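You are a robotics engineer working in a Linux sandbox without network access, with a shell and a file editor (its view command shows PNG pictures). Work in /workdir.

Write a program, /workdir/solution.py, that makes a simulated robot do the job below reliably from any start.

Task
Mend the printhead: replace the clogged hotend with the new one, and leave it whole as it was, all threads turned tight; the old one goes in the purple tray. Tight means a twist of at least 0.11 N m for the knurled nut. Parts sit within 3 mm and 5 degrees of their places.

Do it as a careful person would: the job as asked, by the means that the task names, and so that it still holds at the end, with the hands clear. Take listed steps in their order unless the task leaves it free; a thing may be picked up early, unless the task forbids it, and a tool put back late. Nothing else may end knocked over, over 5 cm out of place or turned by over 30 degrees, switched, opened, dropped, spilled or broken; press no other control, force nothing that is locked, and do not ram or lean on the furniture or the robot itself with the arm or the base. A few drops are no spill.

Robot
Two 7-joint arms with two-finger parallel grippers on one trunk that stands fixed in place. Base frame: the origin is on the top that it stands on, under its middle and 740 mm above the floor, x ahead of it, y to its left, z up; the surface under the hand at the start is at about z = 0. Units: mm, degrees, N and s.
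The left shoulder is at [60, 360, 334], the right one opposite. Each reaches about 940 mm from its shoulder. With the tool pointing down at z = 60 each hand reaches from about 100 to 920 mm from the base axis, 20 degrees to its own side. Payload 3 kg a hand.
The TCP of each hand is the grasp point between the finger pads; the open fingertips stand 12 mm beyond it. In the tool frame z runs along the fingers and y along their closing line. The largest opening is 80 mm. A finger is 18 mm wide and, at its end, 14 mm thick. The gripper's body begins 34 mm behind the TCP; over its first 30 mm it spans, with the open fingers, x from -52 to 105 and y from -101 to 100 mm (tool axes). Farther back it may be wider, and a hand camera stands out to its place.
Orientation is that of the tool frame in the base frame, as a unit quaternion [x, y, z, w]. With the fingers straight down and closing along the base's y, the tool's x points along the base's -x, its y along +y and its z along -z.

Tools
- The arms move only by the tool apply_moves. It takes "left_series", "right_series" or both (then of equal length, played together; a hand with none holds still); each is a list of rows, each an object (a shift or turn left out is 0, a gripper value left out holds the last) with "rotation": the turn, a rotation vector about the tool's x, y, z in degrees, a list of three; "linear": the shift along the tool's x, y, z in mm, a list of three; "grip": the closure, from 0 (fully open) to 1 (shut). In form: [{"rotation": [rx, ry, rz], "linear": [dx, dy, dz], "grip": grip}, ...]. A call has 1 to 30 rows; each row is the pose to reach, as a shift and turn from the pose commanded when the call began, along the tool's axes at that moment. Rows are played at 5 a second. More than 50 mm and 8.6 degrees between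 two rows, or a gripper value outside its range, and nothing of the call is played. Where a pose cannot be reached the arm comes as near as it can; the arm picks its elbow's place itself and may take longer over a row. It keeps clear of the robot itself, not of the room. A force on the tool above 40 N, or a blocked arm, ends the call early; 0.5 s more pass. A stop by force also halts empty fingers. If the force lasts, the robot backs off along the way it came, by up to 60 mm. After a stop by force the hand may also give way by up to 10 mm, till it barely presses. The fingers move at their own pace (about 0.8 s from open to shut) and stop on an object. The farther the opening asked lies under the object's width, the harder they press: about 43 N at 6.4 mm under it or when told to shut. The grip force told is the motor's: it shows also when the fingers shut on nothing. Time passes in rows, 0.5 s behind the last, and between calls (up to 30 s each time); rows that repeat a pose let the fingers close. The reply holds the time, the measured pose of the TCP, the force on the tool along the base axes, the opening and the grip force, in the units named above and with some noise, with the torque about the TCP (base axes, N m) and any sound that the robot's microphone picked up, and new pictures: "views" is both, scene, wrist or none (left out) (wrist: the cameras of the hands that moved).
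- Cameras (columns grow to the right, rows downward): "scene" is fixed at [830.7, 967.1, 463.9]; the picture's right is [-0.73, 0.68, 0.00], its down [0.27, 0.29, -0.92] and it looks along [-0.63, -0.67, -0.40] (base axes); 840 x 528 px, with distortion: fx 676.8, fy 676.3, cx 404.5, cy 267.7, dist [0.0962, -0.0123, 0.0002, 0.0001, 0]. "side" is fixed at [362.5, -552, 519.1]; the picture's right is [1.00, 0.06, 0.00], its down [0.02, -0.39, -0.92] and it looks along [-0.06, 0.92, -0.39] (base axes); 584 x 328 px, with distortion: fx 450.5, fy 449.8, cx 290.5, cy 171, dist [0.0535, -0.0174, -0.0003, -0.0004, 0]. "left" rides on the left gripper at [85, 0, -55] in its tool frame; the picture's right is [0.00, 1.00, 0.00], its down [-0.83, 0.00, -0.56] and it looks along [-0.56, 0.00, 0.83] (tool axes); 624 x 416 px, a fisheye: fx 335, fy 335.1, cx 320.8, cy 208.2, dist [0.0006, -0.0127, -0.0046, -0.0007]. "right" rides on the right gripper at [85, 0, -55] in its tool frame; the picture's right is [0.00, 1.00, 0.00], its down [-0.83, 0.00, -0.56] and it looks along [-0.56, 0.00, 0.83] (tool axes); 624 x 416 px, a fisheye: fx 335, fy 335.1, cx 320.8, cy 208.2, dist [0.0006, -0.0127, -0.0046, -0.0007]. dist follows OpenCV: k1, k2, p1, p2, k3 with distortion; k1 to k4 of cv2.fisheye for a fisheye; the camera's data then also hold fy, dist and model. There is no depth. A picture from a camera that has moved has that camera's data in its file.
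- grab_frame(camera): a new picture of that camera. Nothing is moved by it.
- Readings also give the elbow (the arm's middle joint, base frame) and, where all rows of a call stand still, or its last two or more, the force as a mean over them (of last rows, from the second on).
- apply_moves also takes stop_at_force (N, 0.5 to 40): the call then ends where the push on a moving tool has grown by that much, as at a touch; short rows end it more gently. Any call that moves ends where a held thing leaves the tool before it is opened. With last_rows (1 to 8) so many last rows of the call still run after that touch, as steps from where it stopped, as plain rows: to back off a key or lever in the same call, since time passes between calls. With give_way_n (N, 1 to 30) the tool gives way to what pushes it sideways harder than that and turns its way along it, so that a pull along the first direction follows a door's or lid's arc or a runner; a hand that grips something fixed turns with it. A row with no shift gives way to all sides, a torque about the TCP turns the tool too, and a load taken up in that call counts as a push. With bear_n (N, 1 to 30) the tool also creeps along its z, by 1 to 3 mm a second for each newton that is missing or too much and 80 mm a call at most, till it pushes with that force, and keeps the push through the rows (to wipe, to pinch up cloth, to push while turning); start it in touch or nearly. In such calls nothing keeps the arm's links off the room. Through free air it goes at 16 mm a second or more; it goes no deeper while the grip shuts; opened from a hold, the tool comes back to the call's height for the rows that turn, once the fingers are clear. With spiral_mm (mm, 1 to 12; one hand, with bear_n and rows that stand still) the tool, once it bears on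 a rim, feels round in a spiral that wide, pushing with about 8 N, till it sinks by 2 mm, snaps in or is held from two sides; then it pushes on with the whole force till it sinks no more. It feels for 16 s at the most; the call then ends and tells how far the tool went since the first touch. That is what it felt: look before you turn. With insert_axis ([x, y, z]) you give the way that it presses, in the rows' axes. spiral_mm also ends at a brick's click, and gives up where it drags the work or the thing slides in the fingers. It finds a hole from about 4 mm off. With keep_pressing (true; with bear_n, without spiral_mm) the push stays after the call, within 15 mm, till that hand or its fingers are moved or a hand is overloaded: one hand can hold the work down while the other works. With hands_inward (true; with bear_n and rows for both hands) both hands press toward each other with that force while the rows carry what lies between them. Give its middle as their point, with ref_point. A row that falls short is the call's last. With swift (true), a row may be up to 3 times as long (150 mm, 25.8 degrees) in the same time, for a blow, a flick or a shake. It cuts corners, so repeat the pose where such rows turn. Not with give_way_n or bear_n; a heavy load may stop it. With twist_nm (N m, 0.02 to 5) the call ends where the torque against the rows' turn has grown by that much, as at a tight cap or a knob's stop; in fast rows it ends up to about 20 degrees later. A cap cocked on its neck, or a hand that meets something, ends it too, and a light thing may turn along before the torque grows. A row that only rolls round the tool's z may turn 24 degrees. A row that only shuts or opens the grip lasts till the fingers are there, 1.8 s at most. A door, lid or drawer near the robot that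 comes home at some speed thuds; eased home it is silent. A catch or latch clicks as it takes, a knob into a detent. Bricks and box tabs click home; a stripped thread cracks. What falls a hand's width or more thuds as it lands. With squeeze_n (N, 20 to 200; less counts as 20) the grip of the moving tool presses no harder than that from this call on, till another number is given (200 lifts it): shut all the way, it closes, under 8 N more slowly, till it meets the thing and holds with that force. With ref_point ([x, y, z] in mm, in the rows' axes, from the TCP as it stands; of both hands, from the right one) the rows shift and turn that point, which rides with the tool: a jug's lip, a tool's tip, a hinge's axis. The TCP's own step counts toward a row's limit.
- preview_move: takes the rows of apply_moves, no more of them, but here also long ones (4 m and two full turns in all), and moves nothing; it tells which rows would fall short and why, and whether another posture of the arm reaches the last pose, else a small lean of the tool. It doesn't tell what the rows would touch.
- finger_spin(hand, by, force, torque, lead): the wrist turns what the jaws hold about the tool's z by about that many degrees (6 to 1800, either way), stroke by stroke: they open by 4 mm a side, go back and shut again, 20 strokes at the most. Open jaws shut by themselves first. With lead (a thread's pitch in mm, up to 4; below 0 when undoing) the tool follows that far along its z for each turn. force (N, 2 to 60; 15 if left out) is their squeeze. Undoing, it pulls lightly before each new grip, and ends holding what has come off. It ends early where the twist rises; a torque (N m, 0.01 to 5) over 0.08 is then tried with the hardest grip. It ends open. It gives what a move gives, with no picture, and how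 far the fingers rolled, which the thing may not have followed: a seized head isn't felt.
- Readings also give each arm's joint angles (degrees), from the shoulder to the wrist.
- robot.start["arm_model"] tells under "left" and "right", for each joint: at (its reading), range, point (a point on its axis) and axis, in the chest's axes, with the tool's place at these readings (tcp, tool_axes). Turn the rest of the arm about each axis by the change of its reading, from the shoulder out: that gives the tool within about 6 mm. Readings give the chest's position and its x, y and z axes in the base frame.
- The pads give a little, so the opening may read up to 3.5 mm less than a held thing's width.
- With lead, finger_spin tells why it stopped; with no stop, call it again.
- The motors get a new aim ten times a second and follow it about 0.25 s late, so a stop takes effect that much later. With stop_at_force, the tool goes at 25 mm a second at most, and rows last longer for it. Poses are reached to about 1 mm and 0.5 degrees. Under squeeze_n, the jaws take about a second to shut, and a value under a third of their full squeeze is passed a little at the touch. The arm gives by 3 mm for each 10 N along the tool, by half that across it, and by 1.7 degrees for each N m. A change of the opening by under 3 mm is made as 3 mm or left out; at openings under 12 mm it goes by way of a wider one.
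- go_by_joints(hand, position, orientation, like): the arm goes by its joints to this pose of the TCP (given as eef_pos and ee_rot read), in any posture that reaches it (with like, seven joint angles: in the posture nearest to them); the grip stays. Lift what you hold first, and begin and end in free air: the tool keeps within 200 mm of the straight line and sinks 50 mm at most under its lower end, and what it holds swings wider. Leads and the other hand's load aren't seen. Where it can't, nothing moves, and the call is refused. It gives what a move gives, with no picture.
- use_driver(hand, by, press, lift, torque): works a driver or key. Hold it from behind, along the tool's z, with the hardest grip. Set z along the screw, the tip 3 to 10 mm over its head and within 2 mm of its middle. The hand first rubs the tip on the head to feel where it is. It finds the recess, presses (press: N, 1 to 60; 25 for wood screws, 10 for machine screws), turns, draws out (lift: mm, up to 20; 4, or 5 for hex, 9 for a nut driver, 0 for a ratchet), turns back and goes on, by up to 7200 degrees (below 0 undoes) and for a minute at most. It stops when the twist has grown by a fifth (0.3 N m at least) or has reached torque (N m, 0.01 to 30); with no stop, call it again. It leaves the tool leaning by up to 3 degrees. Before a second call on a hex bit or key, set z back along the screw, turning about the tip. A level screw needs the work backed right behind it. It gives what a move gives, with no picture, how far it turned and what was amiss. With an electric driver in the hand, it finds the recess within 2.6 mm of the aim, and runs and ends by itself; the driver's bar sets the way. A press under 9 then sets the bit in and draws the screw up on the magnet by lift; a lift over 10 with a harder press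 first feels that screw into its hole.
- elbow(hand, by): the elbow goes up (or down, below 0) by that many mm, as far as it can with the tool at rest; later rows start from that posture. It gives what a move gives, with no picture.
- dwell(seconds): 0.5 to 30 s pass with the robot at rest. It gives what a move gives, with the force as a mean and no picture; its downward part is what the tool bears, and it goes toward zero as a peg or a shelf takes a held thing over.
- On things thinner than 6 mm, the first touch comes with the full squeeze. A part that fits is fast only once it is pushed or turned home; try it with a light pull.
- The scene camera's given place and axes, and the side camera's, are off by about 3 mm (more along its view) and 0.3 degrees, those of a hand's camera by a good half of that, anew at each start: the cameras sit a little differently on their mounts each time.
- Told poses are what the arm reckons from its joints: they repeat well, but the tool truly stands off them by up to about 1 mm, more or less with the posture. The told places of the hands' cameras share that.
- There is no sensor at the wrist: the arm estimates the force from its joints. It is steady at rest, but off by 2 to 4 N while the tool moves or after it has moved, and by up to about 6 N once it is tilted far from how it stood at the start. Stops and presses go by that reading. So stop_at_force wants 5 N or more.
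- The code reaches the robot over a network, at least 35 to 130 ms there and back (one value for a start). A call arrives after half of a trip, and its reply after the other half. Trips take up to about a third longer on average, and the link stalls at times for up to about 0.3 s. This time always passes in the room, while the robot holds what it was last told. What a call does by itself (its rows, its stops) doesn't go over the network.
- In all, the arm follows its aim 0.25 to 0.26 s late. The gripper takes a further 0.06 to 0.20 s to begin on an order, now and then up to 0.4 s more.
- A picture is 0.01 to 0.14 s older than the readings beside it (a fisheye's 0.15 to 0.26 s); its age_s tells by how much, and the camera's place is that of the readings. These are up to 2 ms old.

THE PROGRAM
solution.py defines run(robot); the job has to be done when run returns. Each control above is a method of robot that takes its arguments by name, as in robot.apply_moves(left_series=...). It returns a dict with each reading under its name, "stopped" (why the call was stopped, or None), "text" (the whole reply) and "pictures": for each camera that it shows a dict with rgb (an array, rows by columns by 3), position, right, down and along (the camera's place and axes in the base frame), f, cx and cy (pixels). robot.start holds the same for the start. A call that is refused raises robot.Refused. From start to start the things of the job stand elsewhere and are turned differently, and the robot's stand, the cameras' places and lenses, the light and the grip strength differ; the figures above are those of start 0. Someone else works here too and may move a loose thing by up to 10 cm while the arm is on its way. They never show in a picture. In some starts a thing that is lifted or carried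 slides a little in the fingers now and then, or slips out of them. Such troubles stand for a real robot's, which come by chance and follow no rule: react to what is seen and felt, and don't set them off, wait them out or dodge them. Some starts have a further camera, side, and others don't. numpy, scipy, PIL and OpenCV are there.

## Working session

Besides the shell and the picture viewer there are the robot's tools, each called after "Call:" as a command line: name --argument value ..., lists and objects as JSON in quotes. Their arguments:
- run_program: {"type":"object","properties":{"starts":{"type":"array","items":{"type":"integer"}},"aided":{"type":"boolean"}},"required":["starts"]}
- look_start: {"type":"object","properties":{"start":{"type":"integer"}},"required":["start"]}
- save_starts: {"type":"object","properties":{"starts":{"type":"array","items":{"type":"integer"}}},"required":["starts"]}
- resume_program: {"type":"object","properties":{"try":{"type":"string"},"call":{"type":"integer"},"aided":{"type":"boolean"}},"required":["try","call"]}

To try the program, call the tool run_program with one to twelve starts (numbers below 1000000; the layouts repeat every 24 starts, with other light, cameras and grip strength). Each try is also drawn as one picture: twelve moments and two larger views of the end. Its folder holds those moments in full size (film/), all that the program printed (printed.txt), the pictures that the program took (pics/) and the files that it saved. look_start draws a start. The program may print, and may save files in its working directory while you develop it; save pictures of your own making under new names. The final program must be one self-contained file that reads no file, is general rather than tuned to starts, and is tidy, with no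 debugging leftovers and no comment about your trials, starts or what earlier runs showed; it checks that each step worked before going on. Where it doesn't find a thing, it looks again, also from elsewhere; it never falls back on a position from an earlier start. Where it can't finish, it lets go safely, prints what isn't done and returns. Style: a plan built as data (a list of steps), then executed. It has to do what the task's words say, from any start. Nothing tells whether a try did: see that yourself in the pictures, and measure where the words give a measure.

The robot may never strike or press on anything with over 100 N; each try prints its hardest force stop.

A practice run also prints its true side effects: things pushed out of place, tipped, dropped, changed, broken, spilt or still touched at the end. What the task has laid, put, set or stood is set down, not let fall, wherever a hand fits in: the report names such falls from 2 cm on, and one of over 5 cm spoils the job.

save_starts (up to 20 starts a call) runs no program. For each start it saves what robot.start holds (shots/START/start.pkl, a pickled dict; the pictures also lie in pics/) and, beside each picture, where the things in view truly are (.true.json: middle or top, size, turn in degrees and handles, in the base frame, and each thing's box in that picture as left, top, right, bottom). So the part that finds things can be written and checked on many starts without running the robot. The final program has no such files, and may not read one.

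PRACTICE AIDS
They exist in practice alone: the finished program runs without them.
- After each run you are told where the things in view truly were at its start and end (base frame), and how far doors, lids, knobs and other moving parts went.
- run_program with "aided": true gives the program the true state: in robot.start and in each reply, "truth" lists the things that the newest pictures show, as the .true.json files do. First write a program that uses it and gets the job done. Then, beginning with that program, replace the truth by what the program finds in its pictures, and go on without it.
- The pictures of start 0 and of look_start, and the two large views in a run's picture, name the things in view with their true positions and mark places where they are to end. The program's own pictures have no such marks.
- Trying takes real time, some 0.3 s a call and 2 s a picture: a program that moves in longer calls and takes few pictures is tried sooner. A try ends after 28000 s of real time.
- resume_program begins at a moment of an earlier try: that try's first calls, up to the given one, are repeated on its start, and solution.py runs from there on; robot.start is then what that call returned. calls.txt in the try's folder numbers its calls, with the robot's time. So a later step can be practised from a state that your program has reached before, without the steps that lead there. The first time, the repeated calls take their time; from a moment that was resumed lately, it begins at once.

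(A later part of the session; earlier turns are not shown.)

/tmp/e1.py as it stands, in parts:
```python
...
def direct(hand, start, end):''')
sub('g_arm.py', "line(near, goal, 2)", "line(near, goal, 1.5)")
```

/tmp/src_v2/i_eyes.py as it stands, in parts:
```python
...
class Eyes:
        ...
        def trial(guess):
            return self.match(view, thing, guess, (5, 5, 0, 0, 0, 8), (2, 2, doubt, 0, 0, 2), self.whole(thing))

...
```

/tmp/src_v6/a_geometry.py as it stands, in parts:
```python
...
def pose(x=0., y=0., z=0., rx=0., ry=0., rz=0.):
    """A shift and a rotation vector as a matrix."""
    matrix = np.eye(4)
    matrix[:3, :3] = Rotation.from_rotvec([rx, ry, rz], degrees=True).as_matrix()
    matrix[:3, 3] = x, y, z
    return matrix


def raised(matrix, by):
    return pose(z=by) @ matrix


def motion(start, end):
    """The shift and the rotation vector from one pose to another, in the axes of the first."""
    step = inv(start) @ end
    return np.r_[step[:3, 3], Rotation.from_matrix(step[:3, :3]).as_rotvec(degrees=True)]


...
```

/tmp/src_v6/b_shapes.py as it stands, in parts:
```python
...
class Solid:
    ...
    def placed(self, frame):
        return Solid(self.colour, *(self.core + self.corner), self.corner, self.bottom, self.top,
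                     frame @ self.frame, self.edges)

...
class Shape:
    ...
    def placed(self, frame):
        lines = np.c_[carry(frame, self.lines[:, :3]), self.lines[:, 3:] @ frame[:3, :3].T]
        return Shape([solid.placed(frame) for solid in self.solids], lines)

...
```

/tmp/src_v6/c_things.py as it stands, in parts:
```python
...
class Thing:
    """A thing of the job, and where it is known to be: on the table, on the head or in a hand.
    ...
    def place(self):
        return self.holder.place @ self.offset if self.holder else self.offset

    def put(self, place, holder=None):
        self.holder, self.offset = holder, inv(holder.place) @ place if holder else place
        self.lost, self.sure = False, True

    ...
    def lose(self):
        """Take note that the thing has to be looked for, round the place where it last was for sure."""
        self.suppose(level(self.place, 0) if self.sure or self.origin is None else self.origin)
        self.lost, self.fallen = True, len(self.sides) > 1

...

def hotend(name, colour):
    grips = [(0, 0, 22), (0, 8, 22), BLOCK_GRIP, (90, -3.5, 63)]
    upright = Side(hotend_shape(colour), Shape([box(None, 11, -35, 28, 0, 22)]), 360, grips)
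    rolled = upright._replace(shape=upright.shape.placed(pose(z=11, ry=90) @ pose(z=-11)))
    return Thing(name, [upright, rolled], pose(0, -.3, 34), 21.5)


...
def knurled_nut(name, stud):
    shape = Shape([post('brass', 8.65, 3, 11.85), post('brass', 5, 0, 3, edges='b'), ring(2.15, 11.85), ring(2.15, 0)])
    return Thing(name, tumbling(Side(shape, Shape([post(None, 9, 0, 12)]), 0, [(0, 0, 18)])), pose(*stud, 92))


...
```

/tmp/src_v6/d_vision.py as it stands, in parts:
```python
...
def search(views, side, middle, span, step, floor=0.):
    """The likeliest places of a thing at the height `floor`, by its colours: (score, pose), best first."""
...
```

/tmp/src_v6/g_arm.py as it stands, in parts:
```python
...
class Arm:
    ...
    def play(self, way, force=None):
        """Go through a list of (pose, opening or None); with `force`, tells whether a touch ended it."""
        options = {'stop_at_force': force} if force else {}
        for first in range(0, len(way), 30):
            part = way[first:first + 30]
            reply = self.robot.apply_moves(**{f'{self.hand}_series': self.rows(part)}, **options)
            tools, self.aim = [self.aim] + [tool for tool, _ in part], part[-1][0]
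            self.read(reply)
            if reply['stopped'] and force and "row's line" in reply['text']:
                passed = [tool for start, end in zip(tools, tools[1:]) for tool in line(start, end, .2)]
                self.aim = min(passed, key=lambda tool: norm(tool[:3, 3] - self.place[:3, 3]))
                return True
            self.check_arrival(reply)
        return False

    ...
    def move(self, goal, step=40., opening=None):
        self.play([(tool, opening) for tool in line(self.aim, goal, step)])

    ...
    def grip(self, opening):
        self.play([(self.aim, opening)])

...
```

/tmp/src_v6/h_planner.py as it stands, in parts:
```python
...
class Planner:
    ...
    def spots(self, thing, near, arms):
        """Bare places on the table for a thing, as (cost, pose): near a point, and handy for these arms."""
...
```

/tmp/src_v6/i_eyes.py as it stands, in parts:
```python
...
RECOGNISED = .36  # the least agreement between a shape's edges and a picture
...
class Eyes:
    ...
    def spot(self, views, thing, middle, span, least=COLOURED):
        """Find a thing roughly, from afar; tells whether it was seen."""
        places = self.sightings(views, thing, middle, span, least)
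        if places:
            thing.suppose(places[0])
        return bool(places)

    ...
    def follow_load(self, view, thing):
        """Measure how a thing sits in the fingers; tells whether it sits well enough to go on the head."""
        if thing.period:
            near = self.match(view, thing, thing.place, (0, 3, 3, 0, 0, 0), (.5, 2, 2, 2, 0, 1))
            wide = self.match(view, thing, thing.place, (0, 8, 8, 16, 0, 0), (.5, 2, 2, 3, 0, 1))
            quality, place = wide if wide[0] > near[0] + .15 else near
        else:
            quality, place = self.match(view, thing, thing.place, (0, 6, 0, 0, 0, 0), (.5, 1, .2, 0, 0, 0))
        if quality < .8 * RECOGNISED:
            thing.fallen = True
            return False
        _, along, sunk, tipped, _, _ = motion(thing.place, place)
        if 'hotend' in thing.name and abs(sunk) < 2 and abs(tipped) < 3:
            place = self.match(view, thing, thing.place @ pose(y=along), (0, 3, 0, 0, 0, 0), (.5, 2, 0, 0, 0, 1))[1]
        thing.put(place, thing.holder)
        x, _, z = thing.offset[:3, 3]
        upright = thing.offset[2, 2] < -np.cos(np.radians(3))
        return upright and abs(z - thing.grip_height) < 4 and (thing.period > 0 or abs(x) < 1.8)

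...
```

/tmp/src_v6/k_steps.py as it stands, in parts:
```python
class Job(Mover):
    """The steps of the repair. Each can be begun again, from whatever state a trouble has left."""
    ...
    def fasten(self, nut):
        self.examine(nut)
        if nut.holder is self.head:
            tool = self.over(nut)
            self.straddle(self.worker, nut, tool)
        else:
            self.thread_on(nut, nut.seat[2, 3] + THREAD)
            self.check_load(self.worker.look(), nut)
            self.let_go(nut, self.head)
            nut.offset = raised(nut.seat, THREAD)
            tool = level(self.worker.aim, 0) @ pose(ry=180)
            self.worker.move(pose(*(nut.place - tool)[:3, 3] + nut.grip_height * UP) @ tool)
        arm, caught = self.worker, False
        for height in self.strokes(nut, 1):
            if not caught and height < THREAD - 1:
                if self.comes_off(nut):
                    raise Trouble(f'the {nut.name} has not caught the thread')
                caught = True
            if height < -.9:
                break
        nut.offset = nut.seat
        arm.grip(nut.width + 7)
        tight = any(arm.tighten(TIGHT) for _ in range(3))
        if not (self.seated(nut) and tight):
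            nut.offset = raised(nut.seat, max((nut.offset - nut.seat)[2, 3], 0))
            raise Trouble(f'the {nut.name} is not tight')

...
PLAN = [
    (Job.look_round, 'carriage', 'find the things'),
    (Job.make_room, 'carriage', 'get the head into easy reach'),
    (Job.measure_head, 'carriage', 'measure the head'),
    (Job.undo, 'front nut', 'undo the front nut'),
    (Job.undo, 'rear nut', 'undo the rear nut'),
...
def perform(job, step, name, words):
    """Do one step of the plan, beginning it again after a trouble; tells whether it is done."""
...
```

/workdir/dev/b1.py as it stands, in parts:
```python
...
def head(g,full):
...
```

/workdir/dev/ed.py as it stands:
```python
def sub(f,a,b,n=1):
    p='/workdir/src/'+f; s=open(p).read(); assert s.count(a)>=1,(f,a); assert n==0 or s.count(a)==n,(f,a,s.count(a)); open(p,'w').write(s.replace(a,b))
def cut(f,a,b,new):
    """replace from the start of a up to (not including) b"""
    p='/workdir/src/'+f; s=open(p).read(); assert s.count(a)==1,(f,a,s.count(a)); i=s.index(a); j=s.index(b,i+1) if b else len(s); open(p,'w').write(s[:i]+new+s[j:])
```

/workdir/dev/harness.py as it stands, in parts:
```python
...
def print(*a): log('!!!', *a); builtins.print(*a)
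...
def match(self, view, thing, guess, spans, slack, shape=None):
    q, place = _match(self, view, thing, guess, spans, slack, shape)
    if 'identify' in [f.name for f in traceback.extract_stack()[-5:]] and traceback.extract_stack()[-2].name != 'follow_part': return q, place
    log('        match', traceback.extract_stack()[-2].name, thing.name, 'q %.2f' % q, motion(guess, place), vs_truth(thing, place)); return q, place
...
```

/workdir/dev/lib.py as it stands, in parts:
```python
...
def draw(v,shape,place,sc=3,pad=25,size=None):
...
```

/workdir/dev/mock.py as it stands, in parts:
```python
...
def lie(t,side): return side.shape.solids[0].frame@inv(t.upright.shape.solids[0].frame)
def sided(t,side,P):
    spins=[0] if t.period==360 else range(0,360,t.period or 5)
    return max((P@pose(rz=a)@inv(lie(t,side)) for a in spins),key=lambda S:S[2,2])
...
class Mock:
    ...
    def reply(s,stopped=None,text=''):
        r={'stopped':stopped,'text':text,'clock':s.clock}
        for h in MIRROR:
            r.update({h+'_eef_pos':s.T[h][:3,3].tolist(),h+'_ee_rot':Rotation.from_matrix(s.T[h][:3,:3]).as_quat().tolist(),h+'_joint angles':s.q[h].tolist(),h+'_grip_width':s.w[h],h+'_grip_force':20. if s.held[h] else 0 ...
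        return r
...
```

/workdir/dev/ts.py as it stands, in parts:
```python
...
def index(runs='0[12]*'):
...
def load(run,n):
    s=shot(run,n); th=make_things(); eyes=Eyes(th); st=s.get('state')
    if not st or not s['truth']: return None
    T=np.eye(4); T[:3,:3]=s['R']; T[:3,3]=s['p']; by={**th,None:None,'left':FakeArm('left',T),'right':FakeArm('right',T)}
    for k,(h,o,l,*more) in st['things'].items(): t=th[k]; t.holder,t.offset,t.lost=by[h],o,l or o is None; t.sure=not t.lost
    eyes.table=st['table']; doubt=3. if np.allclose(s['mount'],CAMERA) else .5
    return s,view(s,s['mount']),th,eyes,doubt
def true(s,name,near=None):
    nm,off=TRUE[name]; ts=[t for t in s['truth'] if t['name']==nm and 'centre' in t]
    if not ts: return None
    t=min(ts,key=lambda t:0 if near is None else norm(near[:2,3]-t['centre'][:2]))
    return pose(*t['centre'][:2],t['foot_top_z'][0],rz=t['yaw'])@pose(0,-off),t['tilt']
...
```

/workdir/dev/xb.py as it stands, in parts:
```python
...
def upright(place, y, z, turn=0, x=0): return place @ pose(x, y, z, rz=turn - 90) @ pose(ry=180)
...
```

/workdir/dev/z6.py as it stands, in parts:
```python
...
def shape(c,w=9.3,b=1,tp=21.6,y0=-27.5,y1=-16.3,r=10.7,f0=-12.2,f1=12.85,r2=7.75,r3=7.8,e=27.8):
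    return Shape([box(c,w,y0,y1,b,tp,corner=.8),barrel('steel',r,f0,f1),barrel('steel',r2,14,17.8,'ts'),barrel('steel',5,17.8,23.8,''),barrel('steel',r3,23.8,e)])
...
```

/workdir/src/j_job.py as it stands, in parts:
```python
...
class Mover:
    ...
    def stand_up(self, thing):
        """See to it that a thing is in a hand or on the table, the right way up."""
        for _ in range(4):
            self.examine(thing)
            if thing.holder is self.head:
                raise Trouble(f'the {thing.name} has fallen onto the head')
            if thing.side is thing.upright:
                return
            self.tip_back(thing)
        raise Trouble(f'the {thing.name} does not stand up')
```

```bash
cd /workdir/dev; cat /tmp/a.txt /tmp/b.txt > /tmp/before.txt; python3 - < /tmp/e1.py; python3 - <<'EOF'
from ed import *
sub('g_arm.py', """            if reply['stopped'] and force and "row's line" in reply['text']:""", """            if reply['stopped'] and force and re.search("row's line|passed its limit", reply['text']):""")
sub('c_things.py', "pose(*stud, 92))", "pose(*stud, 92), 15)")
sub('k_steps.py', """        arm.grip(nut.width + 7)
        tight =""", """        arm.grip(nut.width + 7)
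        arm.move(raised(arm.aim, -height))
        tight =""")
EOF
(./all.sh "6 9" "14 16" -v > /tmp/after.txt 2>&1 &) ; cat aa1.py; cat ts.py; grep -n "def snap" -A48 ../src/d_vision.py
```

```text
"""hotend in hand / seated: errors against the truth"""
from ts import *
for run,n,who,step in index():
    if 'new hotend' not in step or not any(k in who for k in('seated','thread_on')): continue
    L=load(run,n)
    if not L: continue
    s,v,th,eyes,doubt=L; t=th['new hotend']; tr=true(s,'new hotend')
    if not tr or t.lost or 'hover' in who: continue
    if 'seated' in who:
        eyes.follow_head(v); ok=eyes.follow_part(v,t); print(run,n,'seated',ok,motion(t.seat,t.offset),'true z %.1f'%tr[0][2,3])
    elif t.holder:
        before=t.place; ok=eyes.follow_load(v,t); print(run,n,'held',ok,'moved',motion(before,t.place),'vs true',motion(tr[0],t.place)[[0,1,2,5]],'tilt',tr[1])
"""test set: saved shots with truth and the program's state"""
from lib import *
import re
TRUE = {'carriage': ('head carriage', 24), 'new hotend': ('new hotend', -3.5), 'old hotend': ('clogged hotend', -3.5), 'clamp': ('neck clamp', 0), 'duct': ('cooling duct', -9),
        'shroud': ('fan shroud', 0), 'fan': ('head fan', 0), 'grille': ('fan grille', 0), 'rear nut': ('knurled nut', 0), 'front nut': ('knurled nut', 0), 'tray': ('purple tray', 0)}
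class FakeArm:
    def __init__(s,hand,place): s.hand,s.place=hand,place
def index(runs='0[12]*'):
    out=[]
    for d in sorted(glob.glob('/workdir/runs/%s_start*'%runs)):
        if not os.path.exists(d+'/log.txt'): continue
        step=''
        for l in open(d+'/log.txt'):
            if l.startswith('===='): step=l.split(' after')[0][5:].strip()
            m=re.match(r'\s+pic (\d+) (\S+)',l)
            if m: out.append((d.split('/')[-1],int(m[1]),m[2],step))
    return out
def load(run,n):
    s=shot(run,n); th=make_things(); eyes=Eyes(th); st=s.get('state')
    if not st or not s['truth']: return None
    T=np.eye(4); T[:3,:3]=s['R']; T[:3,3]=s['p']; by={**th,None:None,'left':FakeArm('left',T),'right':FakeArm('right',T)}
    for k,(h,o,l,*more) in st['things'].items(): t=th[k]; t.holder,t.offset,t.lost=by[h],o,l or o is None; t.sure=not t.lost
    eyes.table=st['table']; doubt=3. if np.allclose(s['mount'],CAMERA) else .5
    return s,view(s,s['mount']),th,eyes,doubt
def true(s,name,near=None):
    nm,off=TRUE[name]; ts=[t for t in s['truth'] if t['name']==nm and 'centre' in t]
    if not ts: return None
    t=min(ts,key=lambda t:0 if near is None else norm(near[:2,3]-t['centre'][:2]))
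    return pose(*t['centre'][:2],t['foot_top_z'][0],rz=t['yaw'])@pose(0,-off),t['tilt']
if __name__=='__main__':
    from collections import Counter
    I=index(); print(len(I),Counter(r[:3] for r,*_ in I)); print(Counter(w for _,_,w,_ in I).most_common(30))
121:def snap(views, shape, guess, spans):
122-    """The pose within `spans` of the guess at which most edges meet a contrast, and its score."""
123-    free = np.flatnonzero(spans)
124-    total, count, trials = 0, 0, None
125-    for view in views:
126-        pixels, normals, slopes = sight(view, shape, guess, free)
127-        if len(pixels) < 10:
128-            continue
129-        if trials is None:
130-            travel = np.percentile(np.abs(slopes), 80, axis=0) * np.array(spans)[free]
131-            trials = np.array(list(itertools.product(*(
132-                np.linspace(-span, span, 2 * int(np.clip(far / 1.3, 1, 11)) + 1)
133-                for span, far in zip(np.array(spans)[free], travel)))), np.float32)
134-        reach = int(np.abs(slopes).max(0) @ np.array(spans)[free]) + 6
135-        contrast = np.sqrt(view.contrast(pixels, normals, np.arange(-reach, reach + .1, .5)))
136-        ridge = ndimage.gaussian_filter1d(contrast, 1) - ndimage.gaussian_filter1d(contrast, 7)
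137-        index = np.rint(2 * (trials @ slopes.T.astype(np.float32) + reach)).astype(int)
138-        total = total + np.minimum(ridge, 1.5)[np.arange(len(pixels)), index].sum(1)
139-        count += len(pixels)
140-    if not count:
141-        return guess, 0.
142-    step = np.zeros(6)
143-    step[free] = trials[total.argmax()]
144-    return guess @ pose(*step), total.max() / count
145-
146-
147-def fit(views, shape, guess, slack):
148-    """Lay the shape's edges on those in the pictures; returns the pose and the share that agrees.
149-
150-    `slack` is how far each of the pose's six numbers may be off the guess; with six more numbers,
151-    the camera's place on its mount is found as well.
152-    """
153-    slack = np.array(slack, float)
154-    free = np.flatnonzero(slack)
155-    place, moved, share = guess, np.zeros(len(free)), 0.
156-    for reach in (3.5, 2.5, 2, 1.5, 1.5):
157-        offsets = np.arange(-reach - .5, reach + .6, .5)
158-        slopes, misses, strengths = [], [], []
159-        for view in views:
160-            pixels, normals, slope = sight(view, shape, place, free)
161-            if len(pixels) < 10:
162-                continue
163-            contrast = view.contrast(pixels, normals, offsets)
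164-            before, middle, after = contrast[:, :-2], contrast[:, 1:-1], contrast[:, 2:]
165-            peaks = (middle >= before) * (middle > after) * middle
166-            best = np.arange(len(pixels)), (peaks * np.exp(-.8 * (offsets[1:-1] / reach) ** 2)).argmax(1)
167-            bend = np.minimum((before - 2 * middle + after)[best], -1e-6)
168-            slopes.append(slope)
169-            misses.append(offsets[1:-1][best[1]] + np.clip(.25 * (before - after)[best] / bend, -.25, .25))
```

```bash
cd /workdir/dev; cat > ac1.py <<'EOF'
"""hotend in hand: quality as a function of roll about its own axis"""
from ts import *
for run,n,who,step in index('02[34]*'):
    if 'new hotend' not in step or 'thread_on' not in who or 'hover' in who: continue
    L=load(run,n)
    if not L: continue
    s,v,th,eyes,doubt=L; t=th['new hotend']; tr=true(s,'new hotend')
    if not tr or t.lost or not t.holder: continue
    out=[]
    for r in range(-15,16,3):
        g=t.place@pose(z=11,ry=r)@pose(z=-11)
        q,p=eyes.match(v,t,g,(0,4,3,0,0,0),(.5,2,2,2,0,1)); out.append(q)
    print(run,n,'tilt',tr[1],np.array(out))
EOF
python3 ac1.py
```

```text
023_start240 40 tilt 0 [0.37 0.39 0.44 0.45 0.48 0.65 0.49 0.41 0.32 0.32 0.35]
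023_start240 44 tilt 6 [0.22 0.2  0.19 0.17 0.23 0.22 0.27 0.25 0.23 0.2  0.22]
023_start242 33 tilt 0 [0.58 0.59 0.53 0.54 0.72 0.72 0.7  0.63 0.59 0.58 0.63]
023_start259 36 tilt 0 [0.43 0.46 0.42 0.5  0.51 0.64 0.45 0.42 0.43 0.37 0.43]
024_start240 35 tilt 9 [0.37 0.36 0.36 0.38 0.3  0.44 0.49 0.54 0.68 0.58 0.47]
024_start240 36 tilt 19 [0.19 0.14 0.05 0.04 0.11 0.1  0.11 0.12 0.13 0.17 0.17]
024_start240 39 tilt 0 [0.58 0.53 0.55 0.6  0.62 0.65 0.65 0.58 0.53 0.57 0.59]
024_start243 44 tilt 175 [0.23 0.21 0.29 0.3  0.22 0.21 0.27 0.23 0.32 0.21 0.3 ]
024_start243 48 tilt 180 [0.44 0.4  0.46 0.59 0.6  0.65 0.51 0.5  0.47 0.47 0.47]
024_start249 30 tilt 0 [0.46 0.46 0.31 0.19 0.19 0.28 0.42 0.42 0.37 0.37 0.37]
024_start249 31 tilt 2 [0.23 0.2  0.18 0.21 0.32 0.39 0.35 0.33 0.32 0.37 0.37]
024_start249 32 tilt 2 [0.27 0.22 0.23 0.28 0.37 0.44 0.35 0.33 0.41 0.44 0.41]
```

```bash
cd /workdir/dev; python3 aa1.py 2>&1 | grep -E "^02[34]" | cut -c1-200; grep -A75 "step 11" ../runs/024_start249/log.txt | grep -v "match best" | cut -c1-170 | tail -50
```

```text
023_start240 40 held True moved [-0.17  0.14  0.    0.    0.   -0.35] vs true [-0.27 -0.8  -0.36 -0.48] tilt 0
023_start240 41 seated True [ 0.15  0.05  6.54 -0.05  0.    0.18] true z 33.0
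023_start240 44 held False moved [-0.07  3.35 -5.59  6.56 -0.05  1.13] vs true [-0.25  1.6   4.48 -0.02] tilt 6
023_start242 33 held True moved [ 0.28 -0.21  0.    0.    0.   -0.15] vs true [ 0.7  -0.59 -0.32  0.7 ] tilt 0
023_start242 34 seated True [ 0.01 -0.06 -0.06 -0.63 -0.    0.06] true z 34.0
023_start259 36 held True moved [-0.1  -0.26  0.   -0.    0.   -0.1 ] vs true [ 0.15 -0.09  0.02 -0.5 ] tilt 0
023_start259 37 seated True [-0.01 -0.54  1.49 -0.56  0.    0.51] true z 34.0
024_start240 35 held True moved [ 0.14 -0.05 -0.    0.   -0.    0.23] vs true [ 0.37 -0.63  2.07  0.55] tilt 9
024_start240 36 held False moved [ -0.04   2.07  -0.03 -14.48  -0.02  -0.17] vs true [0.19 1.83 7.24 2.76] tilt 19
024_start240 39 held True moved [-0.05  0.42 -0.   -0.    0.    0.15] vs true [-0.11 -0.19 -0.23  0.23] tilt 0
024_start240 40 seated True [ 0.15  1.12  1.44 -0.72 -0.    0.38] true z 34.0
024_start243 44 held False moved [-0. -0.  0.  0. -0.  0.] vs true [  -1.04   -7.92    2.03 -179.46] tilt 175
024_start243 48 held True moved [0.15 0.13 0.   0.   0.   0.15] vs true [   0.3    -7.16   -0.26 -179.54] tilt 180
024_start243 49 seated True [-0.22 -0.21  0.52  0.21 -0.   -1.  ] true z 34.0
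024_start249 30 held True moved [ 0.3  -4.78 -2.27 -2.35  0.01  0.56] vs true [-0.37 -4.59 -2.56  0.72] tilt 0
024_start249 31 held True moved [ 0.22 -0.26  0.    0.    0.    0.1 ] vs true [-0.25 -4.35 -1.44  0.12] tilt 2
024_start249 32 held True moved [ 0.23  3.67  2.22  2.62  0.02 -0.53] vs true [-0.28 -0.6   0.53 -0.3 ] tilt 2
024_start249 33 seated True [-0.34 -0.45 -0.52 -0.87  0.   -0.13] true z 34.0
==== step 11 put in the new hotend after call 265 clock 502.8 real 2423
267 504.8  0+ 3s l rise<travel<approach [339.  -55.4 155.6] n4 e[ 0.2  0.5 -0.6] F [ 0 -2  0] w 30.6 0.0 [ 50   9   6 137  -2  34 -43]
268 507.7  0+ 4s l go<swing<travel [396.3  91.8 155. ] e[ 0.3 -0.2  0. ] dq[ 10.   0. -10.  -0.  -0.   0.   0.] F [ 0 -1 -1] w 30.6 0.0 [ 29  -1  10 151   1  30  48]
270 509.0  0+ 3s l move<hover<visit [396.3  91.5  59. ] n3 e[-0.2 -0.5  0.5] F [-1 -2 -1] w 35.6 0.1 [ 30  16   7 149  -7  15  54]
271 509.8  0+ 2s l grip<look<hover [396.3  91.7  59.2] n1 e[-0.2 -0.3  0.3] F [ 0 -2  0] w 35.6 0.0 [ 30  16   7 150  -7  15  54]
      pic 28 look<hover<visit
        sightings new hotend [([411.0, 12.0, -0.0], 90)]
274 512.8  0+ 2s l rise<travel<approach [395.5  91.9 154.9] n4 e[ 0.5 -0.   0.1] F [-1 -2 -2] w 35.6 0.1 [ 28  -1  11 151   1  30  48]
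275 514.7  0+ 4s l go<swing<travel [412.8  12.7 154.8] e[-0.5  0.3 -0.2] F [ 0  0 -1] w 35.6 0.0 [ 43   8   1 138  -1  34  38]
277 516.0  0+ 2s l move<hover<visit [413.8  12.7  58.6] n3 e[-0.5  0.4  0.7] F [ 0  0 -2] w 35.6 0.1 [ 43  22   1 137  -2  21  39]
278 516.8  0+ 3s l grip<look<hover [413.6  12.8  59. ] n1 e[-0.3  0.5  0.3] F [ 0  0 -1] w 35.6 0.0 [ 43  22   1 137  -2  21  39]
      pic 29 look<hover<visit
        sightings new hotend [([410.0, 12.0, -0.0], 90)]
280 517.9  0+ 1s l move<straddle<pick [413.6  12.8  59. ] n1 e[-0.4  0.5  0.3] F [ 0 -1 -2] w 35.6 0.0 [ 43  22   1 137  -2  21  39]
281 520.8  0+ 4s l feel<straddle<pick [413.3  13.1  21.6] n12 e[-0.1  0.7 -0.3] F [ 0 -1 -1] w 35.6 0.1 [ 43  28   1 136  -2  16  40]
282 521.8  0+ 2s l grip<close_on<pick [413.3  13.1  21.5] n1 e[-0.1  0.7 -0.2] F [ 0 -1 -1] w 20.7 21.0 [ 43  28   1 136  -2  16  40]
284 524.4  0+ 5s l rise<approach<bring [413.4  12.1 154.6] n6 e[-0.3 -0.2  0.4] F [ 0 -1 -1] w 20.7 21.0 [ 42   8   2 138  -1  34  39]
285 527.1  0+ 6s l go<swing<travel [ 542.5 -204.3  155.1] e[ 0.1 -0.1  0.1] F [ 0  0 -2] w 20.7 21.3 [ 40  47  13  75 -11  59  78]
287 528.3  0+ 3s l move<thread_on<put_on [ 542.6 -204.2  131.9] n3 e[-0.2 -0.2  0.6] F [ 0 -2 -1] w 20.7 21.0 [ 40  49  12  76 -11  57  78]
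288 529.1  0+ 2s l grip<look<thread_on [ 542.7 -204.3  132.4] n1 e[-0.2 -0.3  0.1] F [ 1 -2 -1] w 20.7 20.7 [ 40  49  13  76 -11  57  78]
      pic 30 look<thread_on<put_on
        match follow_load new hotend q 0.26 [ 0.68 -1.25 -0.25 -1.41 -0.   -0.1 ] true d[1.  0.4] dz -0.5 dyaw 0.1 tilt 0
        match follow_load new hotend q 0.42 [ 0.3  -4.78 -2.27 -2.35  0.01  0.56] true d[4.4 1.5] dz -2.6 dyaw 0.7 tilt 0
        match follow_head carriage q 0.97 [-0.01 -0.01  0.    0.    0.   -0.05] true d[0.3 0.5] dz -0.2 dyaw 0.2 tilt 0
290 530.4  0+ 3s l move<thread_on<put_on [ 538.1 -206.5  127.3] n2 e[ 0.1 -0.3  0.5] F [ 2 -1 -2] w 20.7 21.1 [ 41  49  13  76 -11  56  78]
291 532.5  0+ 5s l feel<sinks<thread_on [ 538.4 -206.4  112.4] n8 e[-0.2 -0.3  0.4] F [ 1 -1 -2] w 20.7 20.9 [ 41  50  12  76 -12  55  78]
292 536.6  0+ 9s l feel<sinks<thread_on [ 540.1 -206.    64.2] n16 e[-1.9 -0.6 -6.4] F [ 2 -2  0] w 20.7 20.8 [ 41  55  12  75 -12  51  78] stopped in row 16 (left hand):
293 538.8  0+ 5s l move<thread_on<put_on [ 538.2 -206.3  135.1] n8 e[-0.1 -0.1 -0.3] F [ 1 -3  0] w 20.7 21.2 [ 41  48  12  76 -11  57  78]
294 539.6  0+ 2s l grip<look<thread_on [ 538.2 -206.5  134.5] n1 e[ 0.  -0.3  0.3] F [ 1 -3  0] w 20.7 21.1 [ 41  48  12  76 -11  57  78]
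      pic 31 look<thread_on<put_on
        match follow_load new hotend q 0.40 [ 0.3   1.17  0.83  1.73 -0.   -0.11] true d[2.7 1. ] dz -0.7 dyaw -0.1 tilt 2
        match follow_load new hotend q 0.55 [ 0.42  3.44  1.85  3.28  0.01 -0.42] true d[0.6 0.2] dz 0.3 dyaw -0.4 tilt 2
        match follow_load new hotend q 0.34 [ 0.22 -1.43  0.    0.   -0.    0.1 ] true d[4.1 1.5] dz -1.4 dyaw 0.1 tilt 2
        match follow_head carriage q 0.98 [-0.24  0.26  0.    0.    0.    0.05] true d[0.1 0.2] dz -0.2 dyaw 0.2 tilt 0
296 540.9  0+ 2s l move<thread_on<put_on [ 538.4 -207.1  127.4] n2 e[-0.5 -0.5  0.4] F [ 1 -1  0] w 20.7 21.4 [ 41  49  12  76 -11  56  78]
297 543.1  0+ 4s l feel<sinks<thread_on [ 537.9 -206.8  112.5] n8 e[-0.1 -0.   0.3] F [ 0 -2  0] w 20.7 20.9 [ 41  50  12  76 -11  55  78]
298 547.0  0+ 9s l feel<sinks<thread_on [ 538.8 -207.    66.6] n16 e[-0.9 -0.5 -8.8] F [ 0 -1  0] w 20.7 20.9 [ 42  55  11  75 -11  51  78] stopped in row 16 (left hand):
299 549.0  0+ 4s l move<thread_on<put_on [ 538.2 -206.5  134.6] n7 e[-0.5  0.1  0.2] F [ 1  0 -1] w 20.7 21.1 [ 42  48  12  76 -10  56  78]
300 549.7  0+ 2s l grip<look<thread_on [ 538.3 -206.7  134.4] n1 e[-0.5 -0.1  0.4] F [1 0 0] w 20.7 21.3 [ 42  48  12  76 -10  56  78]
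      pic 32 look<thread_on<put_on
        match follow_load new hotend q 0.43 [ 0.21  3.32  2.    2.28 -0.   -0.4 ] true d[1.  0.1] dz 0.3 dyaw -0.2 tilt 2
        match follow_load new hotend q 0.59 [ 0.23  3.67  2.22  2.62  0.02 -0.53] true d[ 0.7 -0. ] dz 0.5 dyaw -0.3 tilt 2
        match follow_head carriage q 0.97 [ 0.05 -0.18  0.    0.    0.   -0.03] true d[0.3 0.3] dz -0.2 dyaw 0.2 tilt 0
302 551.2  0+ 3s l move<thread_on<put_on [ 540.4 -205.9  125.5] n3 e[-0.   0.   0.2] F [ 2 -1 -1] w 20.7 20.8 [ 42  49  11  76 -10  56  78]
303 553.4  0+ 5s l feel<sinks<thread_on [ 540.4 -205.9  110.1] n8 e[-0.   0.   0.6] F [ 2 -1 -1] w 20.7 21.1 [ 42  50  11  76 -10  54  78]
304 557.2  0+ 8s l feel<sinks<thread_on [ 542.1 -205.6   57.7] n16 e[-1.7 -0.4 -2. ] F [4 0 1] w 20.7 20.7 [ 42  56  10  75 -10  50  78]
305 558.6  0+ 3s l grip<let_go<put_on [ 541.9 -205.6   58. ] n1 e[-1.5 -0.3 -2.3] F [ 0 -2 -1] w 30.7 0.2 [ 42  56  10  75 -10  50  78]
```

```bash
cd /workdir/dev; cat > ac2.py <<'EOF'
from ts import *
ims=[]
for run,n in (('024_start249',30),('024_start249',32),('024_start240',39),('024_start240',35)):
    s,v,th,eyes,doubt=load(run,n); t=th['new hotend']; tr=true(s,'new hotend')
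    print(run,n,motion(t.place,tr[0]),[x for x in s['truth'] if x['name']=='new hotend'])
    P=tr[0].copy()
    ims.append(draw(v,t.shape,P,size=480,pad=20))
H=max(i.shape[0] for i in ims); im=np.hstack([np.pad(i,((0,H-i.shape[0]),(0,4),(0,0))) for i in ims]); 
from PIL import Image; Image.fromarray(im).save('/tmp/m.png'); print(im.shape)
EOF
python3 ac2.py | cut -c1-420
```

```text
024_start249 30 [ 0.68 -0.18  0.27 -0.19 -0.1  -0.16] [{'name': 'new hotend', 'centre': [546.0, -203.0, 122.0], 'size': [22.0, 63.0, 22.0], 'yaw': 113.0, 'tilt': 0, 'foot_top_z': [111.0, 133.0]}]
024_start249 32 [ 0.52  4.29  1.71  2.23 -0.37 -0.24] [{'name': 'new hotend', 'centre': [542.0, -205.0, 124.0], 'size': [22.0, 63.0, 22.0], 'yaw': 113.0, 'tilt': 2, 'foot_top_z': [112.0, 136.0]}]
024_start240 39 [ 0.06  0.61  0.23 -0.11 -0.05 -0.08] [{'name': 'new hotend', 'centre': [399.0, 507.0, 122.0], 'size': [22.0, 63.0, 22.0], 'yaw': -70.0, 'tilt': 0, 'foot_top_z': [111.0, 133.0]}]
024_start240 35 [-0.23  0.59 -2.07  0.13  0.13 -0.33] [{'name': 'new hotend', 'centre': [398.0, 508.0, 122.0], 'size': [22.0, 63.0, 22.0], 'yaw': -70.0, 'tilt': 9, 'foot_top_z': [109.0, 134.0]}]
(480, 1171, 3)
```

View /tmp/m.png

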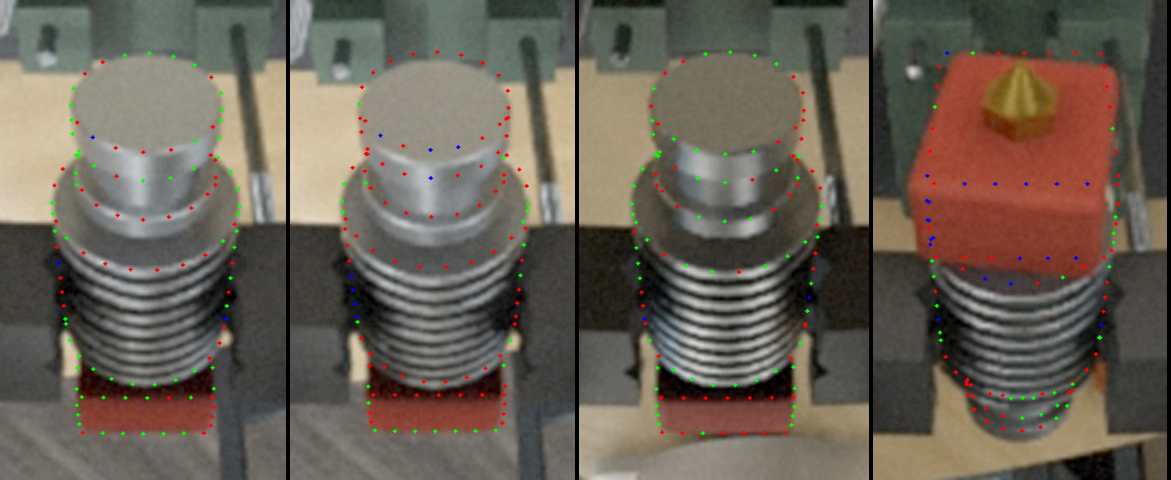

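```bash
cd /workdir/dev; cat > ac3.py <<'EOF'
"""all in-hand checks against the truth"""
from ts import *
for run,n,who,step in index('02*'):
    if not any(k in who for k in('look<thread_on','look<fasten')): continue
    L=load(run,n)
    if not L: continue
    s,v,th,eyes,doubt=L; t=[t for t in th.values() if isinstance(t.holder,FakeArm)]
    if not t: continue
    t=t[0]; tr=true(s,t.name,t.place)
    if not tr: continue
    Q=[]; M=eyes.match
    def m(*a,**k): r=M(*a,**k); Q.append(r[0]); return r
    eyes.match=m
    before=t.place; t0=time.time(); ok=eyes.follow_load(v,t); e=motion(tr[0],t.place); e[:2]=(tr[0][:3,:3]@e[:3])[:2]
    bad=norm(e[:2])>1.3 or not ok or tr[1]>1
    print('*' if bad else ' ',run[:3],run[9:],n,t.name,ok,'q',np.array(Q),'moved',motion(before,t.place).round(1),'err %.1f %.1f'%(norm(e[:2]),e[2]),'tilt',tr[1],'%.1fs'%(time.time()-t0))
EOF
python3 ac3.py > /tmp/c_old.txt; python3 - <<'EOF'
from ed import *
cut('i_eyes.py', """        if thing.period:
            near =""", """        if quality < .8 * RECOGNISED:
            thing.fallen = True""", """        if thing.period:
            rolls = (-12, -6, 6, 12) if 'hotend' in thing.name else ()
            shifted = [self.match(view, thing, thing.place, (1, 8, 8, 16, 0, 0), (.5, 2, 2, 3, 0, 1))]
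            shifted += [self.match(view, thing, thing.place @ pose(z=11, ry=roll) @ pose(z=-11), (1, 3, 3, 0, 0, 0),
                                   (.5, 2, 2, 2, 0, 1)) for roll in rolls]
            near = self.match(view, thing, thing.place, (1, 3, 3, 0, 0, 0), (.5, 2, 2, 2, 0, 1))
            quality, place = max(shifted + [near], key=lambda trial: trial[0] + .15 * (trial is near))
        else:
            quality, place = self.match(view, thing, thing.place, (0, 6, 0, 0, 0, 0), (.5, 1, .2, 0, 0, 0))
""")
EOF
python3 ac3.py > /tmp/c_new.txt; wc -l /tmp/c_*.txt; grep -E '^\*' /tmp/c_old.txt | cut -c1-170; echo; grep -E '^\*|hotend' /tmp/c_new.txt | cut -c1-190; python3 - <<'EOF'
import re,numpy as np
for f in ('old','new'):
    d={}
    for l in open(f'/tmp/c_{f}.txt'):
        m=re.match(r'. \d+ \d+ \d+ (\D+) (True|False) q \[(.*?)\].*err (\S+)',l); d.setdefault(m[1],[]).append((max(map(float,m[3].split())),float(m[4])))
    print(f,{k:np.mean(v,0).round(2).tolist() for k,v in d.items()})
EOF
```

```text
   62 /tmp/c_new.txt
   62 /tmp/c_old.txt
  124 total
* 023 240 44 new hotend False q [0.22 0.52] moved [-0.1  3.3 -5.6  6.6 -0.1  1.1] err 1.6 4.5 tilt 6 0.3s
* 023 259 42 duct True q [0.61 0.75] moved [ 0.5  0.7 -0.4  2.9  0.  -0.5] err 0.7 2.1 tilt 4 0.2s
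* 023 259 45 shroud False q [0.02 0.72] moved [ 0.5  0.2 -6.1  0.5 -0.  -0.2] err 0.1 0.3 tilt 0 0.3s
* 023 259 56 shroud True q [0.81 0.82] moved [-0.  -0.1  0.6  0.2  0.   0.1] err 0.1 1.2 tilt 180 0.3s
* 024 240 35 new hotend True q [0.44 0.44 0.43] moved [ 0.1 -0.  -0.   0.  -0.   0.2] err 0.7 2.1 tilt 9 0.3s
* 024 240 36 new hotend False q [0.1 0.3] moved [ -0.    2.1  -0.  -14.5  -0.   -0.2] err 1.8 7.2 tilt 19 0.2s
* 024 240 48 shroud False q [0.3  0.78] moved [ 0.2  0.2 -5.  -0.3 -0.  -0.1] err 1.0 0.2 tilt 0 0.4s
* 024 243 44 new hotend False q [0.21 0.31] moved [-0. -0.  0.  0. -0.  0.] err 8.0 2.0 tilt 175 0.3s
* 024 243 48 new hotend True q [0.65 0.65 0.68] moved [0.2 0.1 0.  0.  0.  0.2] err 7.2 -0.3 tilt 180 0.3s
* 024 249 30 new hotend True q [0.26 0.42] moved [ 0.3 -4.8 -2.3 -2.4  0.   0.6] err 4.6 -2.6 tilt 0 0.2s
* 024 249 31 new hotend True q [0.4  0.55 0.34] moved [ 0.2 -0.3  0.   0.   0.   0.1] err 4.4 -1.4 tilt 2 0.3s
* 024 249 32 new hotend True q [0.43 0.59] moved [ 0.2  3.7  2.2  2.6  0.  -0.5] err 0.7 0.5 tilt 2 0.3s

  023 240 40 new hotend True q [0.65 0.42 0.45 0.43 0.39 0.66 0.53] moved [-0.2  0.1  0.   0.   0.  -0.3] err 0.8 -0.4 tilt 0 1.1s
* 023 240 44 new hotend False q [0.52 0.22 0.23 0.25 0.28 0.23] moved [-0.1  3.3 -5.6  6.6 -0.1  1.1] err 1.6 4.5 tilt 6 1.0s
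  023 242 33 new hotend True q [0.71 0.61 0.63 0.64 0.6  0.73 0.67] moved [ 0.3 -0.2  0.   0.   0.  -0.2] err 0.9 -0.3 tilt 0 1.2s
  023 259 36 new hotend True q [0.63 0.38 0.49 0.45 0.39 0.64 0.64] moved [-0.1 -0.3  0.  -0.   0.  -0.1] err 0.2 0.0 tilt 0 1.0s
* 023 259 42 duct True q [0.75 0.75] moved [ 0.5  0.7 -0.4  2.9  0.  -0.5] err 0.6 2.1 tilt 4 0.6s
* 023 259 45 shroud False q [0.79 0.11] moved [ 0.5  0.2 -6.1  0.5 -0.  -0.2] err 0.1 0.3 tilt 0 1.0s
* 023 259 56 shroud True q [0.82 0.81] moved [-0.  -0.1  0.6  0.2  0.   0.1] err 0.1 1.2 tilt 180 0.8s
* 024 240 35 new hotend True q [0.41 0.36 0.36 0.54 0.58 0.41 0.43] moved [ 0.1 -0.   0.   0.  -0.   0.2] err 0.7 2.1 tilt 9 1.0s
* 024 240 36 new hotend False q [0.35 0.17 0.21 0.16 0.2  0.16] moved [ -0.4   3.8  -2.2 -11.   -0.   -0.3] err 3.6 5.1 tilt 19 1.0s
  024 240 39 new hotend True q [0.67 0.53 0.6  0.52 0.57 0.65 0.66] moved [-0.   0.4 -0.  -0.   0.   0.1] err 0.2 -0.2 tilt 0 1.0s
* 024 240 48 shroud False q [0.78 0.42] moved [ 0.2  0.2 -5.  -0.3 -0.  -0.1] err 1.0 0.2 tilt 0 1.1s
* 024 243 44 new hotend True q [0.49 0.43 0.57 0.38 0.33 0.5  0.18] moved [-0.3 -1.6  0.   0.  -0.   1.4] err 6.3 2.0 tilt 175 0.8s
* 024 243 48 new hotend True q [0.65 0.42 0.59 0.5  0.46 0.65 0.68] moved [0.2 0.1 0.  0.  0.  0.2] err 7.2 -0.3 tilt 180 1.2s
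  024 249 30 new hotend True q [0.57 0.47 0.56 0.54 0.47 0.63 0.28] moved [ 0.7 -0.9  0.   0.  -0.  -0.2] err 0.7 -0.3 tilt 0 1.1s
* 024 249 31 new hotend True q [0.7  0.33 0.39 0.34 0.38 0.44] moved [ 0.5  4.9  3.1  4.9  0.  -0.6] err 0.9 1.5 tilt 2 1.1s
* 024 249 32 new hotend True q [0.59 0.35 0.49 0.38 0.42 0.43] moved [ 0.2  3.7  2.2  2.6  0.  -0.5] err 0.7 0.5 tilt 2 1.1s
old {'new hotend': [0.54, 2.59], 'clamp': [0.87, 0.73], 'duct': [0.77, 0.67], 'shroud': [0.82, 0.51], 'fan': [0.74, 0.42], 'grille': [0.91, 0.56], 'rear nut': [0.6, 0.62], 'front nut': [0.64, 0.46]}
new {'new hotend': [0.61, 1.98], 'clamp': [0.87, 0.75], 'duct': [0.77, 0.65], 'shroud': [0.83, 0.51], 'fan': [0.76, 0.4], 'grille': [0.91, 0.56], 'rear nut': [0.6, 0.62], 'front nut': [0.64, 0.46]}
```

```bash
cd /workdir/dev; python3 - <<'EOF'
from ed import *
cut('i_eyes.py', """        if thing.period:
            rolls =""", """        thing.put(place, thing.holder)
        x, _, z""", """        hotend, held, close = 'hotend' in thing.name, thing.place, (1, 3, 3, 0, 0, 0)
        if thing.period:
            near = self.match(view, thing, held, close, (.5, 2, 2, 2, 0, 1))
            trials = [near, self.match(view, thing, held, (1, 8, 8, 16, 0, 0), (.5, 2, 2, 3, 0, 1))]
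            trials += [self.match(view, thing, held @ rolled(roll), close, (1, 2, 2, 2, 3, 1))
                       for roll in (-9, 9) if hotend]
            quality, place = max(trials, key=lambda trial: trial[0] + .15 * (trial is near))
        else:
            quality, place = self.match(view, thing, held, (0, 6, 0, 0, 0, 0), (.5, 1, .2, 0, 0, 0))
        if quality < .8 * RECOGNISED:
            thing.fallen = True
            return False
        shift = motion(held, place)
        if hotend and abs(shift[2]) < 2 and norm(shift[3:5]) < 3:
            place = self.match(view, thing, held @ pose(*shift[:2]), (0, 3, 0, 0, 0, 0), (.5, 2, 0, 0, 0, 1))[1]
""")
sub('c_things.py', '''def hotend(name, colour):''', '''def rolled(angle):
    """A hotend's turn about its own axis."""
    return pose(z=11, ry=angle) @ pose(z=-11)


def hotend(name, colour):''')
sub('c_things.py', '''    rolled = upright._replace(shape=upright.shape.placed(pose(z=11, ry=90) @ pose(z=-11)))
    return Thing(name, [upright, rolled], pose(0, -.3, 34), 21.5)''', '''    sides = [upright, upright._replace(shape=upright.shape.placed(rolled(90)))]
    return Thing(name, sides, pose(0, -.3, 34), 21.5)''')
EOF
python3 ac3.py | grep hotend | cut -c1-190; grep -E "OK|FAIL" /tmp/a.txt /tmp/b.txt | cut -c1-200
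```

```text
  023 240 40 new hotend True q [0.66 0.65 0.44 0.39 0.52] moved [-0.2  0.1  0.  -0.  -0.  -0.3] err 0.8 -0.4 tilt 0 1.2s
* 023 240 44 new hotend False q [0.23 0.52 0.25 0.23] moved [-0.1  3.3 -5.6  6.6 -0.1  1.1] err 1.6 4.5 tilt 6 1.0s
  023 242 33 new hotend True q [0.73 0.71 0.58 0.59 0.67] moved [ 0.3 -0.2  0.   0.   0.  -0.2] err 0.9 -0.3 tilt 0 1.1s
  023 259 36 new hotend True q [0.64 0.63 0.47 0.44 0.64] moved [-0.1 -0.3 -0.  -0.   0.  -0.1] err 0.2 0.0 tilt 0 1.1s
* 024 240 35 new hotend False q [0.41 0.41 0.38 0.68] moved [-1.8 -0.4  0.4  0.2  9.1 -0.3] err 1.9 2.5 tilt 9 1.0s
* 024 240 36 new hotend False q [0.16 0.35 0.21 0.18] moved [ -0.4   3.8  -2.2 -11.   -0.   -0.3] err 3.6 5.1 tilt 19 0.9s
  024 240 39 new hotend True q [0.65 0.67 0.55 0.58 0.65] moved [-0.   0.4 -0.  -0.   0.   0.1] err 0.2 -0.2 tilt 0 1.1s
* 024 243 44 new hotend True q [0.5  0.49 0.6  0.41 0.45] moved [-1.1 -1.9 -0.  -0.  -0.  -0.3] err 6.0 2.0 tilt 175 0.9s
* 024 243 48 new hotend True q [0.65 0.65 0.49 0.49 0.69] moved [0.2 0.1 0.  0.  0.  0.1] err 7.2 -0.3 tilt 180 0.9s
  024 249 30 new hotend True q [0.63 0.57 0.56 0.54 0.62] moved [ 0.7 -0.9  0.  -0.  -0.  -0.1] err 0.7 -0.3 tilt 0 1.4s
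* 024 249 31 new hotend True q [0.44 0.7  0.33 0.36] moved [ 0.5  4.9  3.1  4.9  0.  -0.6] err 0.9 1.5 tilt 2 0.8s
* 024 249 32 new hotend True q [0.43 0.59 0.39 0.36] moved [ 0.2  3.7  2.2  2.6  0.  -0.5] err 0.7 0.5 tilt 2 0.8s
```

```bash
sleep 200; cat /tmp/a.txt /tmp/b.txt | grep -E "aloft|carried|route|FAIL" | sed 's/\.\]/]/g; s/\. / /g; s/  */ /g' | cut -c1-175 | head -70
```

```text
 route 2.7s right 3 [ 78 36 -7 94 5 51 -62] [ 36 -14 -1 165 -1 28 -96] [[274.0, 293.0, 155.0], [346.0, -163.0, 155.0]] [28 27] grille
 route 0.5s right 4 [ 36 -14 -2 165 -1 28 -96] [ 77 36 -6 94 5 51 -62] [[346.0, -163.0, 155.0], [274.0, 293.0, 155.0]] [27 28] None
 route 12.3s right 3 [ 66 38 8 90 -7 52 -54] [ 40 3 -11 145 1 32 -103] [[259.0, 310.0, 155.0], [464.0, -137.0, 155.0]] [23 20] duct
 route 0.7s right 4 [ 45 4 -16 145 2 32 -103] [ 73 34 -3 97 2 49 -62] [[464.0, -137.0, 155.0], [287.0, 278.0, 155.0]] [20 40] None
 route 7.4s right 2 [ 73 34 -3 97 2 49 -62] [ 19 -12 2 164 1 28 -111] [[287.0, 278.0, 155.0], [394.0, -235.0, 155.0]] [28 89] clamp
 route 2.4s right 2 [ 11 58 82 127 -67 66 0] [-109 16 -39 73 10 94 -6] [[81.0, 166.0, 155.0], [-415.0, -759.0, 520.0]] [ 41 233] None
 route 4.4s left 4 [ -28 7 -25 162 -145 -28 -42] [ 65 -3 11 152 31 36 -175] [[227.0, 435.0, 105.0], [132.0, -43.0, 155.0]] [33 20] new hotend
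 route 6.4s right 3 [ 18 -12 3 164 1 28 -111] [ 73 34 -3 97 2 49 -62] [[394.0, -235.0, 155.0], [287.0, 278.0, 155.0]] [88 34] clamp
 route 1.0s right 4 [ 73 34 -3 97 3 49 -62] [ 40 3 -11 145 1 32 -103] [[288.0, 278.0, 155.0], [464.0, -137.0, 155.0]] [40 21] None
 route 9.2s right 4 [ 45 4 -16 145 2 32 -103] [ 67 38 8 90 -6 52 -54] [[464.0, -136.0, 155.0], [259.0, 310.0, 155.0]] [20 23] duct
 route 0.7s right 4 [ 78 36 -7 94 5 51 -62] [ 36 -14 -1 165 -1 28 -96] [[274.0, 293.0, 155.0], [346.0, -163.0, 155.0]] [28 27] None
 route 5.2s right 4 [ 36 -14 -2 165 -1 28 -96] [ 77 36 -6 94 5 51 -62] [[346.0, -163.0, 155.0], [274.0, 293.0, 155.0]] [27 28] grille
6 OK ['right'] sim 822 calls 462 swings 116 pics 56 strokes 71 cpu 246 max 64 leaflet 17 carried s [36.2 0 0 ] top 197 slid 
 route 2.2s right 2 [ 56 12 -38 136 13 35 -18] [148 24 -95 151 42 38 98] [[542.0, -205.0, 155.0], [338.0, -56.0, 155.0]] [22 36] old hotend
9 OK ['right'] sim 757 calls 445 swings 61 pics 53 strokes 125 cpu 140 max 52 leaflet 35 carried s [21.6 0 0 ] top 167 slid 
 route 2.5s left 4 [ 42 64 31 50 -29 72 -18] [ 60 25 -11 112 7 43 -40] [[488.0, -305.0, 155.0], [460.0, -109.0, 155.0]] [ 20 126] rear nut
 route 3.2s left 2 [ 56 49 -2 70 2 61 -73] [ 73 12 7 133 -3 35 -45] [[497.0, -259.0, 155.0], [149.0, -155.0, 155.0]] [28 30] duct
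 route 2.1s left 2 [ 60 5 4 154 -1 21 -15] [ -50 66 93 149 -75 71 -182] [[237.0, -11.0, 105.0], [324.0, 60.0, 155.0]] [61 76] None
14 OK ['left'] sim 744 calls 413 swings 85 pics 54 strokes 64 cpu 245 max 93 leaflet 79 carried s [21.8 0 0 ] top 172 slid 
16 OK ['right'] sim 710 calls 376 swings 62 pics 55 strokes 42 cpu 129 max 28 leaflet 39 carried s [21.7 0 0 ] top 170 slid 
```

```bash
cd /workdir/dev; cat > mk2.py <<'EOF'
import sys; 
from mock import *
import mock, lib
def one(l,name,side,seed):
    W=mock.W=Mock(l,seed=seed); job=W.job=Job(W); notes=[]; lib.print=lambda *a: notes.append(' '.join(map(str,a)))
    for step in PLAN[:1]+PLAN[2:3]: perform(job,*step)
    for n,s in name:
        t=job.things[n]; cost,spot=min(job.planner.spots(t,job.head.place[:3,3],job.team),key=lambda o:o[0])
        W.P[n]=spot@pose(rz=W.rng.uniform(0,360))@lie(W.th[n],W.th[n].sides[s]); t.put(spot); t.lose()
        _c=job.close_on
        def c(arm,thing,place,width):
            try: _c(arm,thing,place,width)
            except Trouble: builtins.print('close_on failed',thing.sides.index(thing.side),width,arm.opening,motion(place,arm.aim),motion(place,sided(thing,thing.side,W.P[n]))); raise
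        job.close_on=c
        ok=perform(job,Job.stand_up,n,'stand up'); builtins.print(l,n,s,ok,'true up %.2f'%W.P[n][2,2],set(notes)); notes.clear(); job.close_on=_c
one(int(sys.argv[1]),[(a.split(':')[0],int(a.split(':')[1])) for a in sys.argv[2:]],0,1)
EOF
export OMP_NUM_THREADS=1; python3 mk2.py 8 grille:1 fan:2 2>&1 | cut -c1-220 | tail -12 & python3 mk2.py 18 grille:2 shroud:1 2>&1 | cut -c1-220 | tail -12; wait
```

```text
18 grille 2 True true up 1.00 set()
18 shroud 1 True true up 1.00 set()
8 grille 1 True true up 1.00 set()
8 fan 2 True true up 1.00 set()
```

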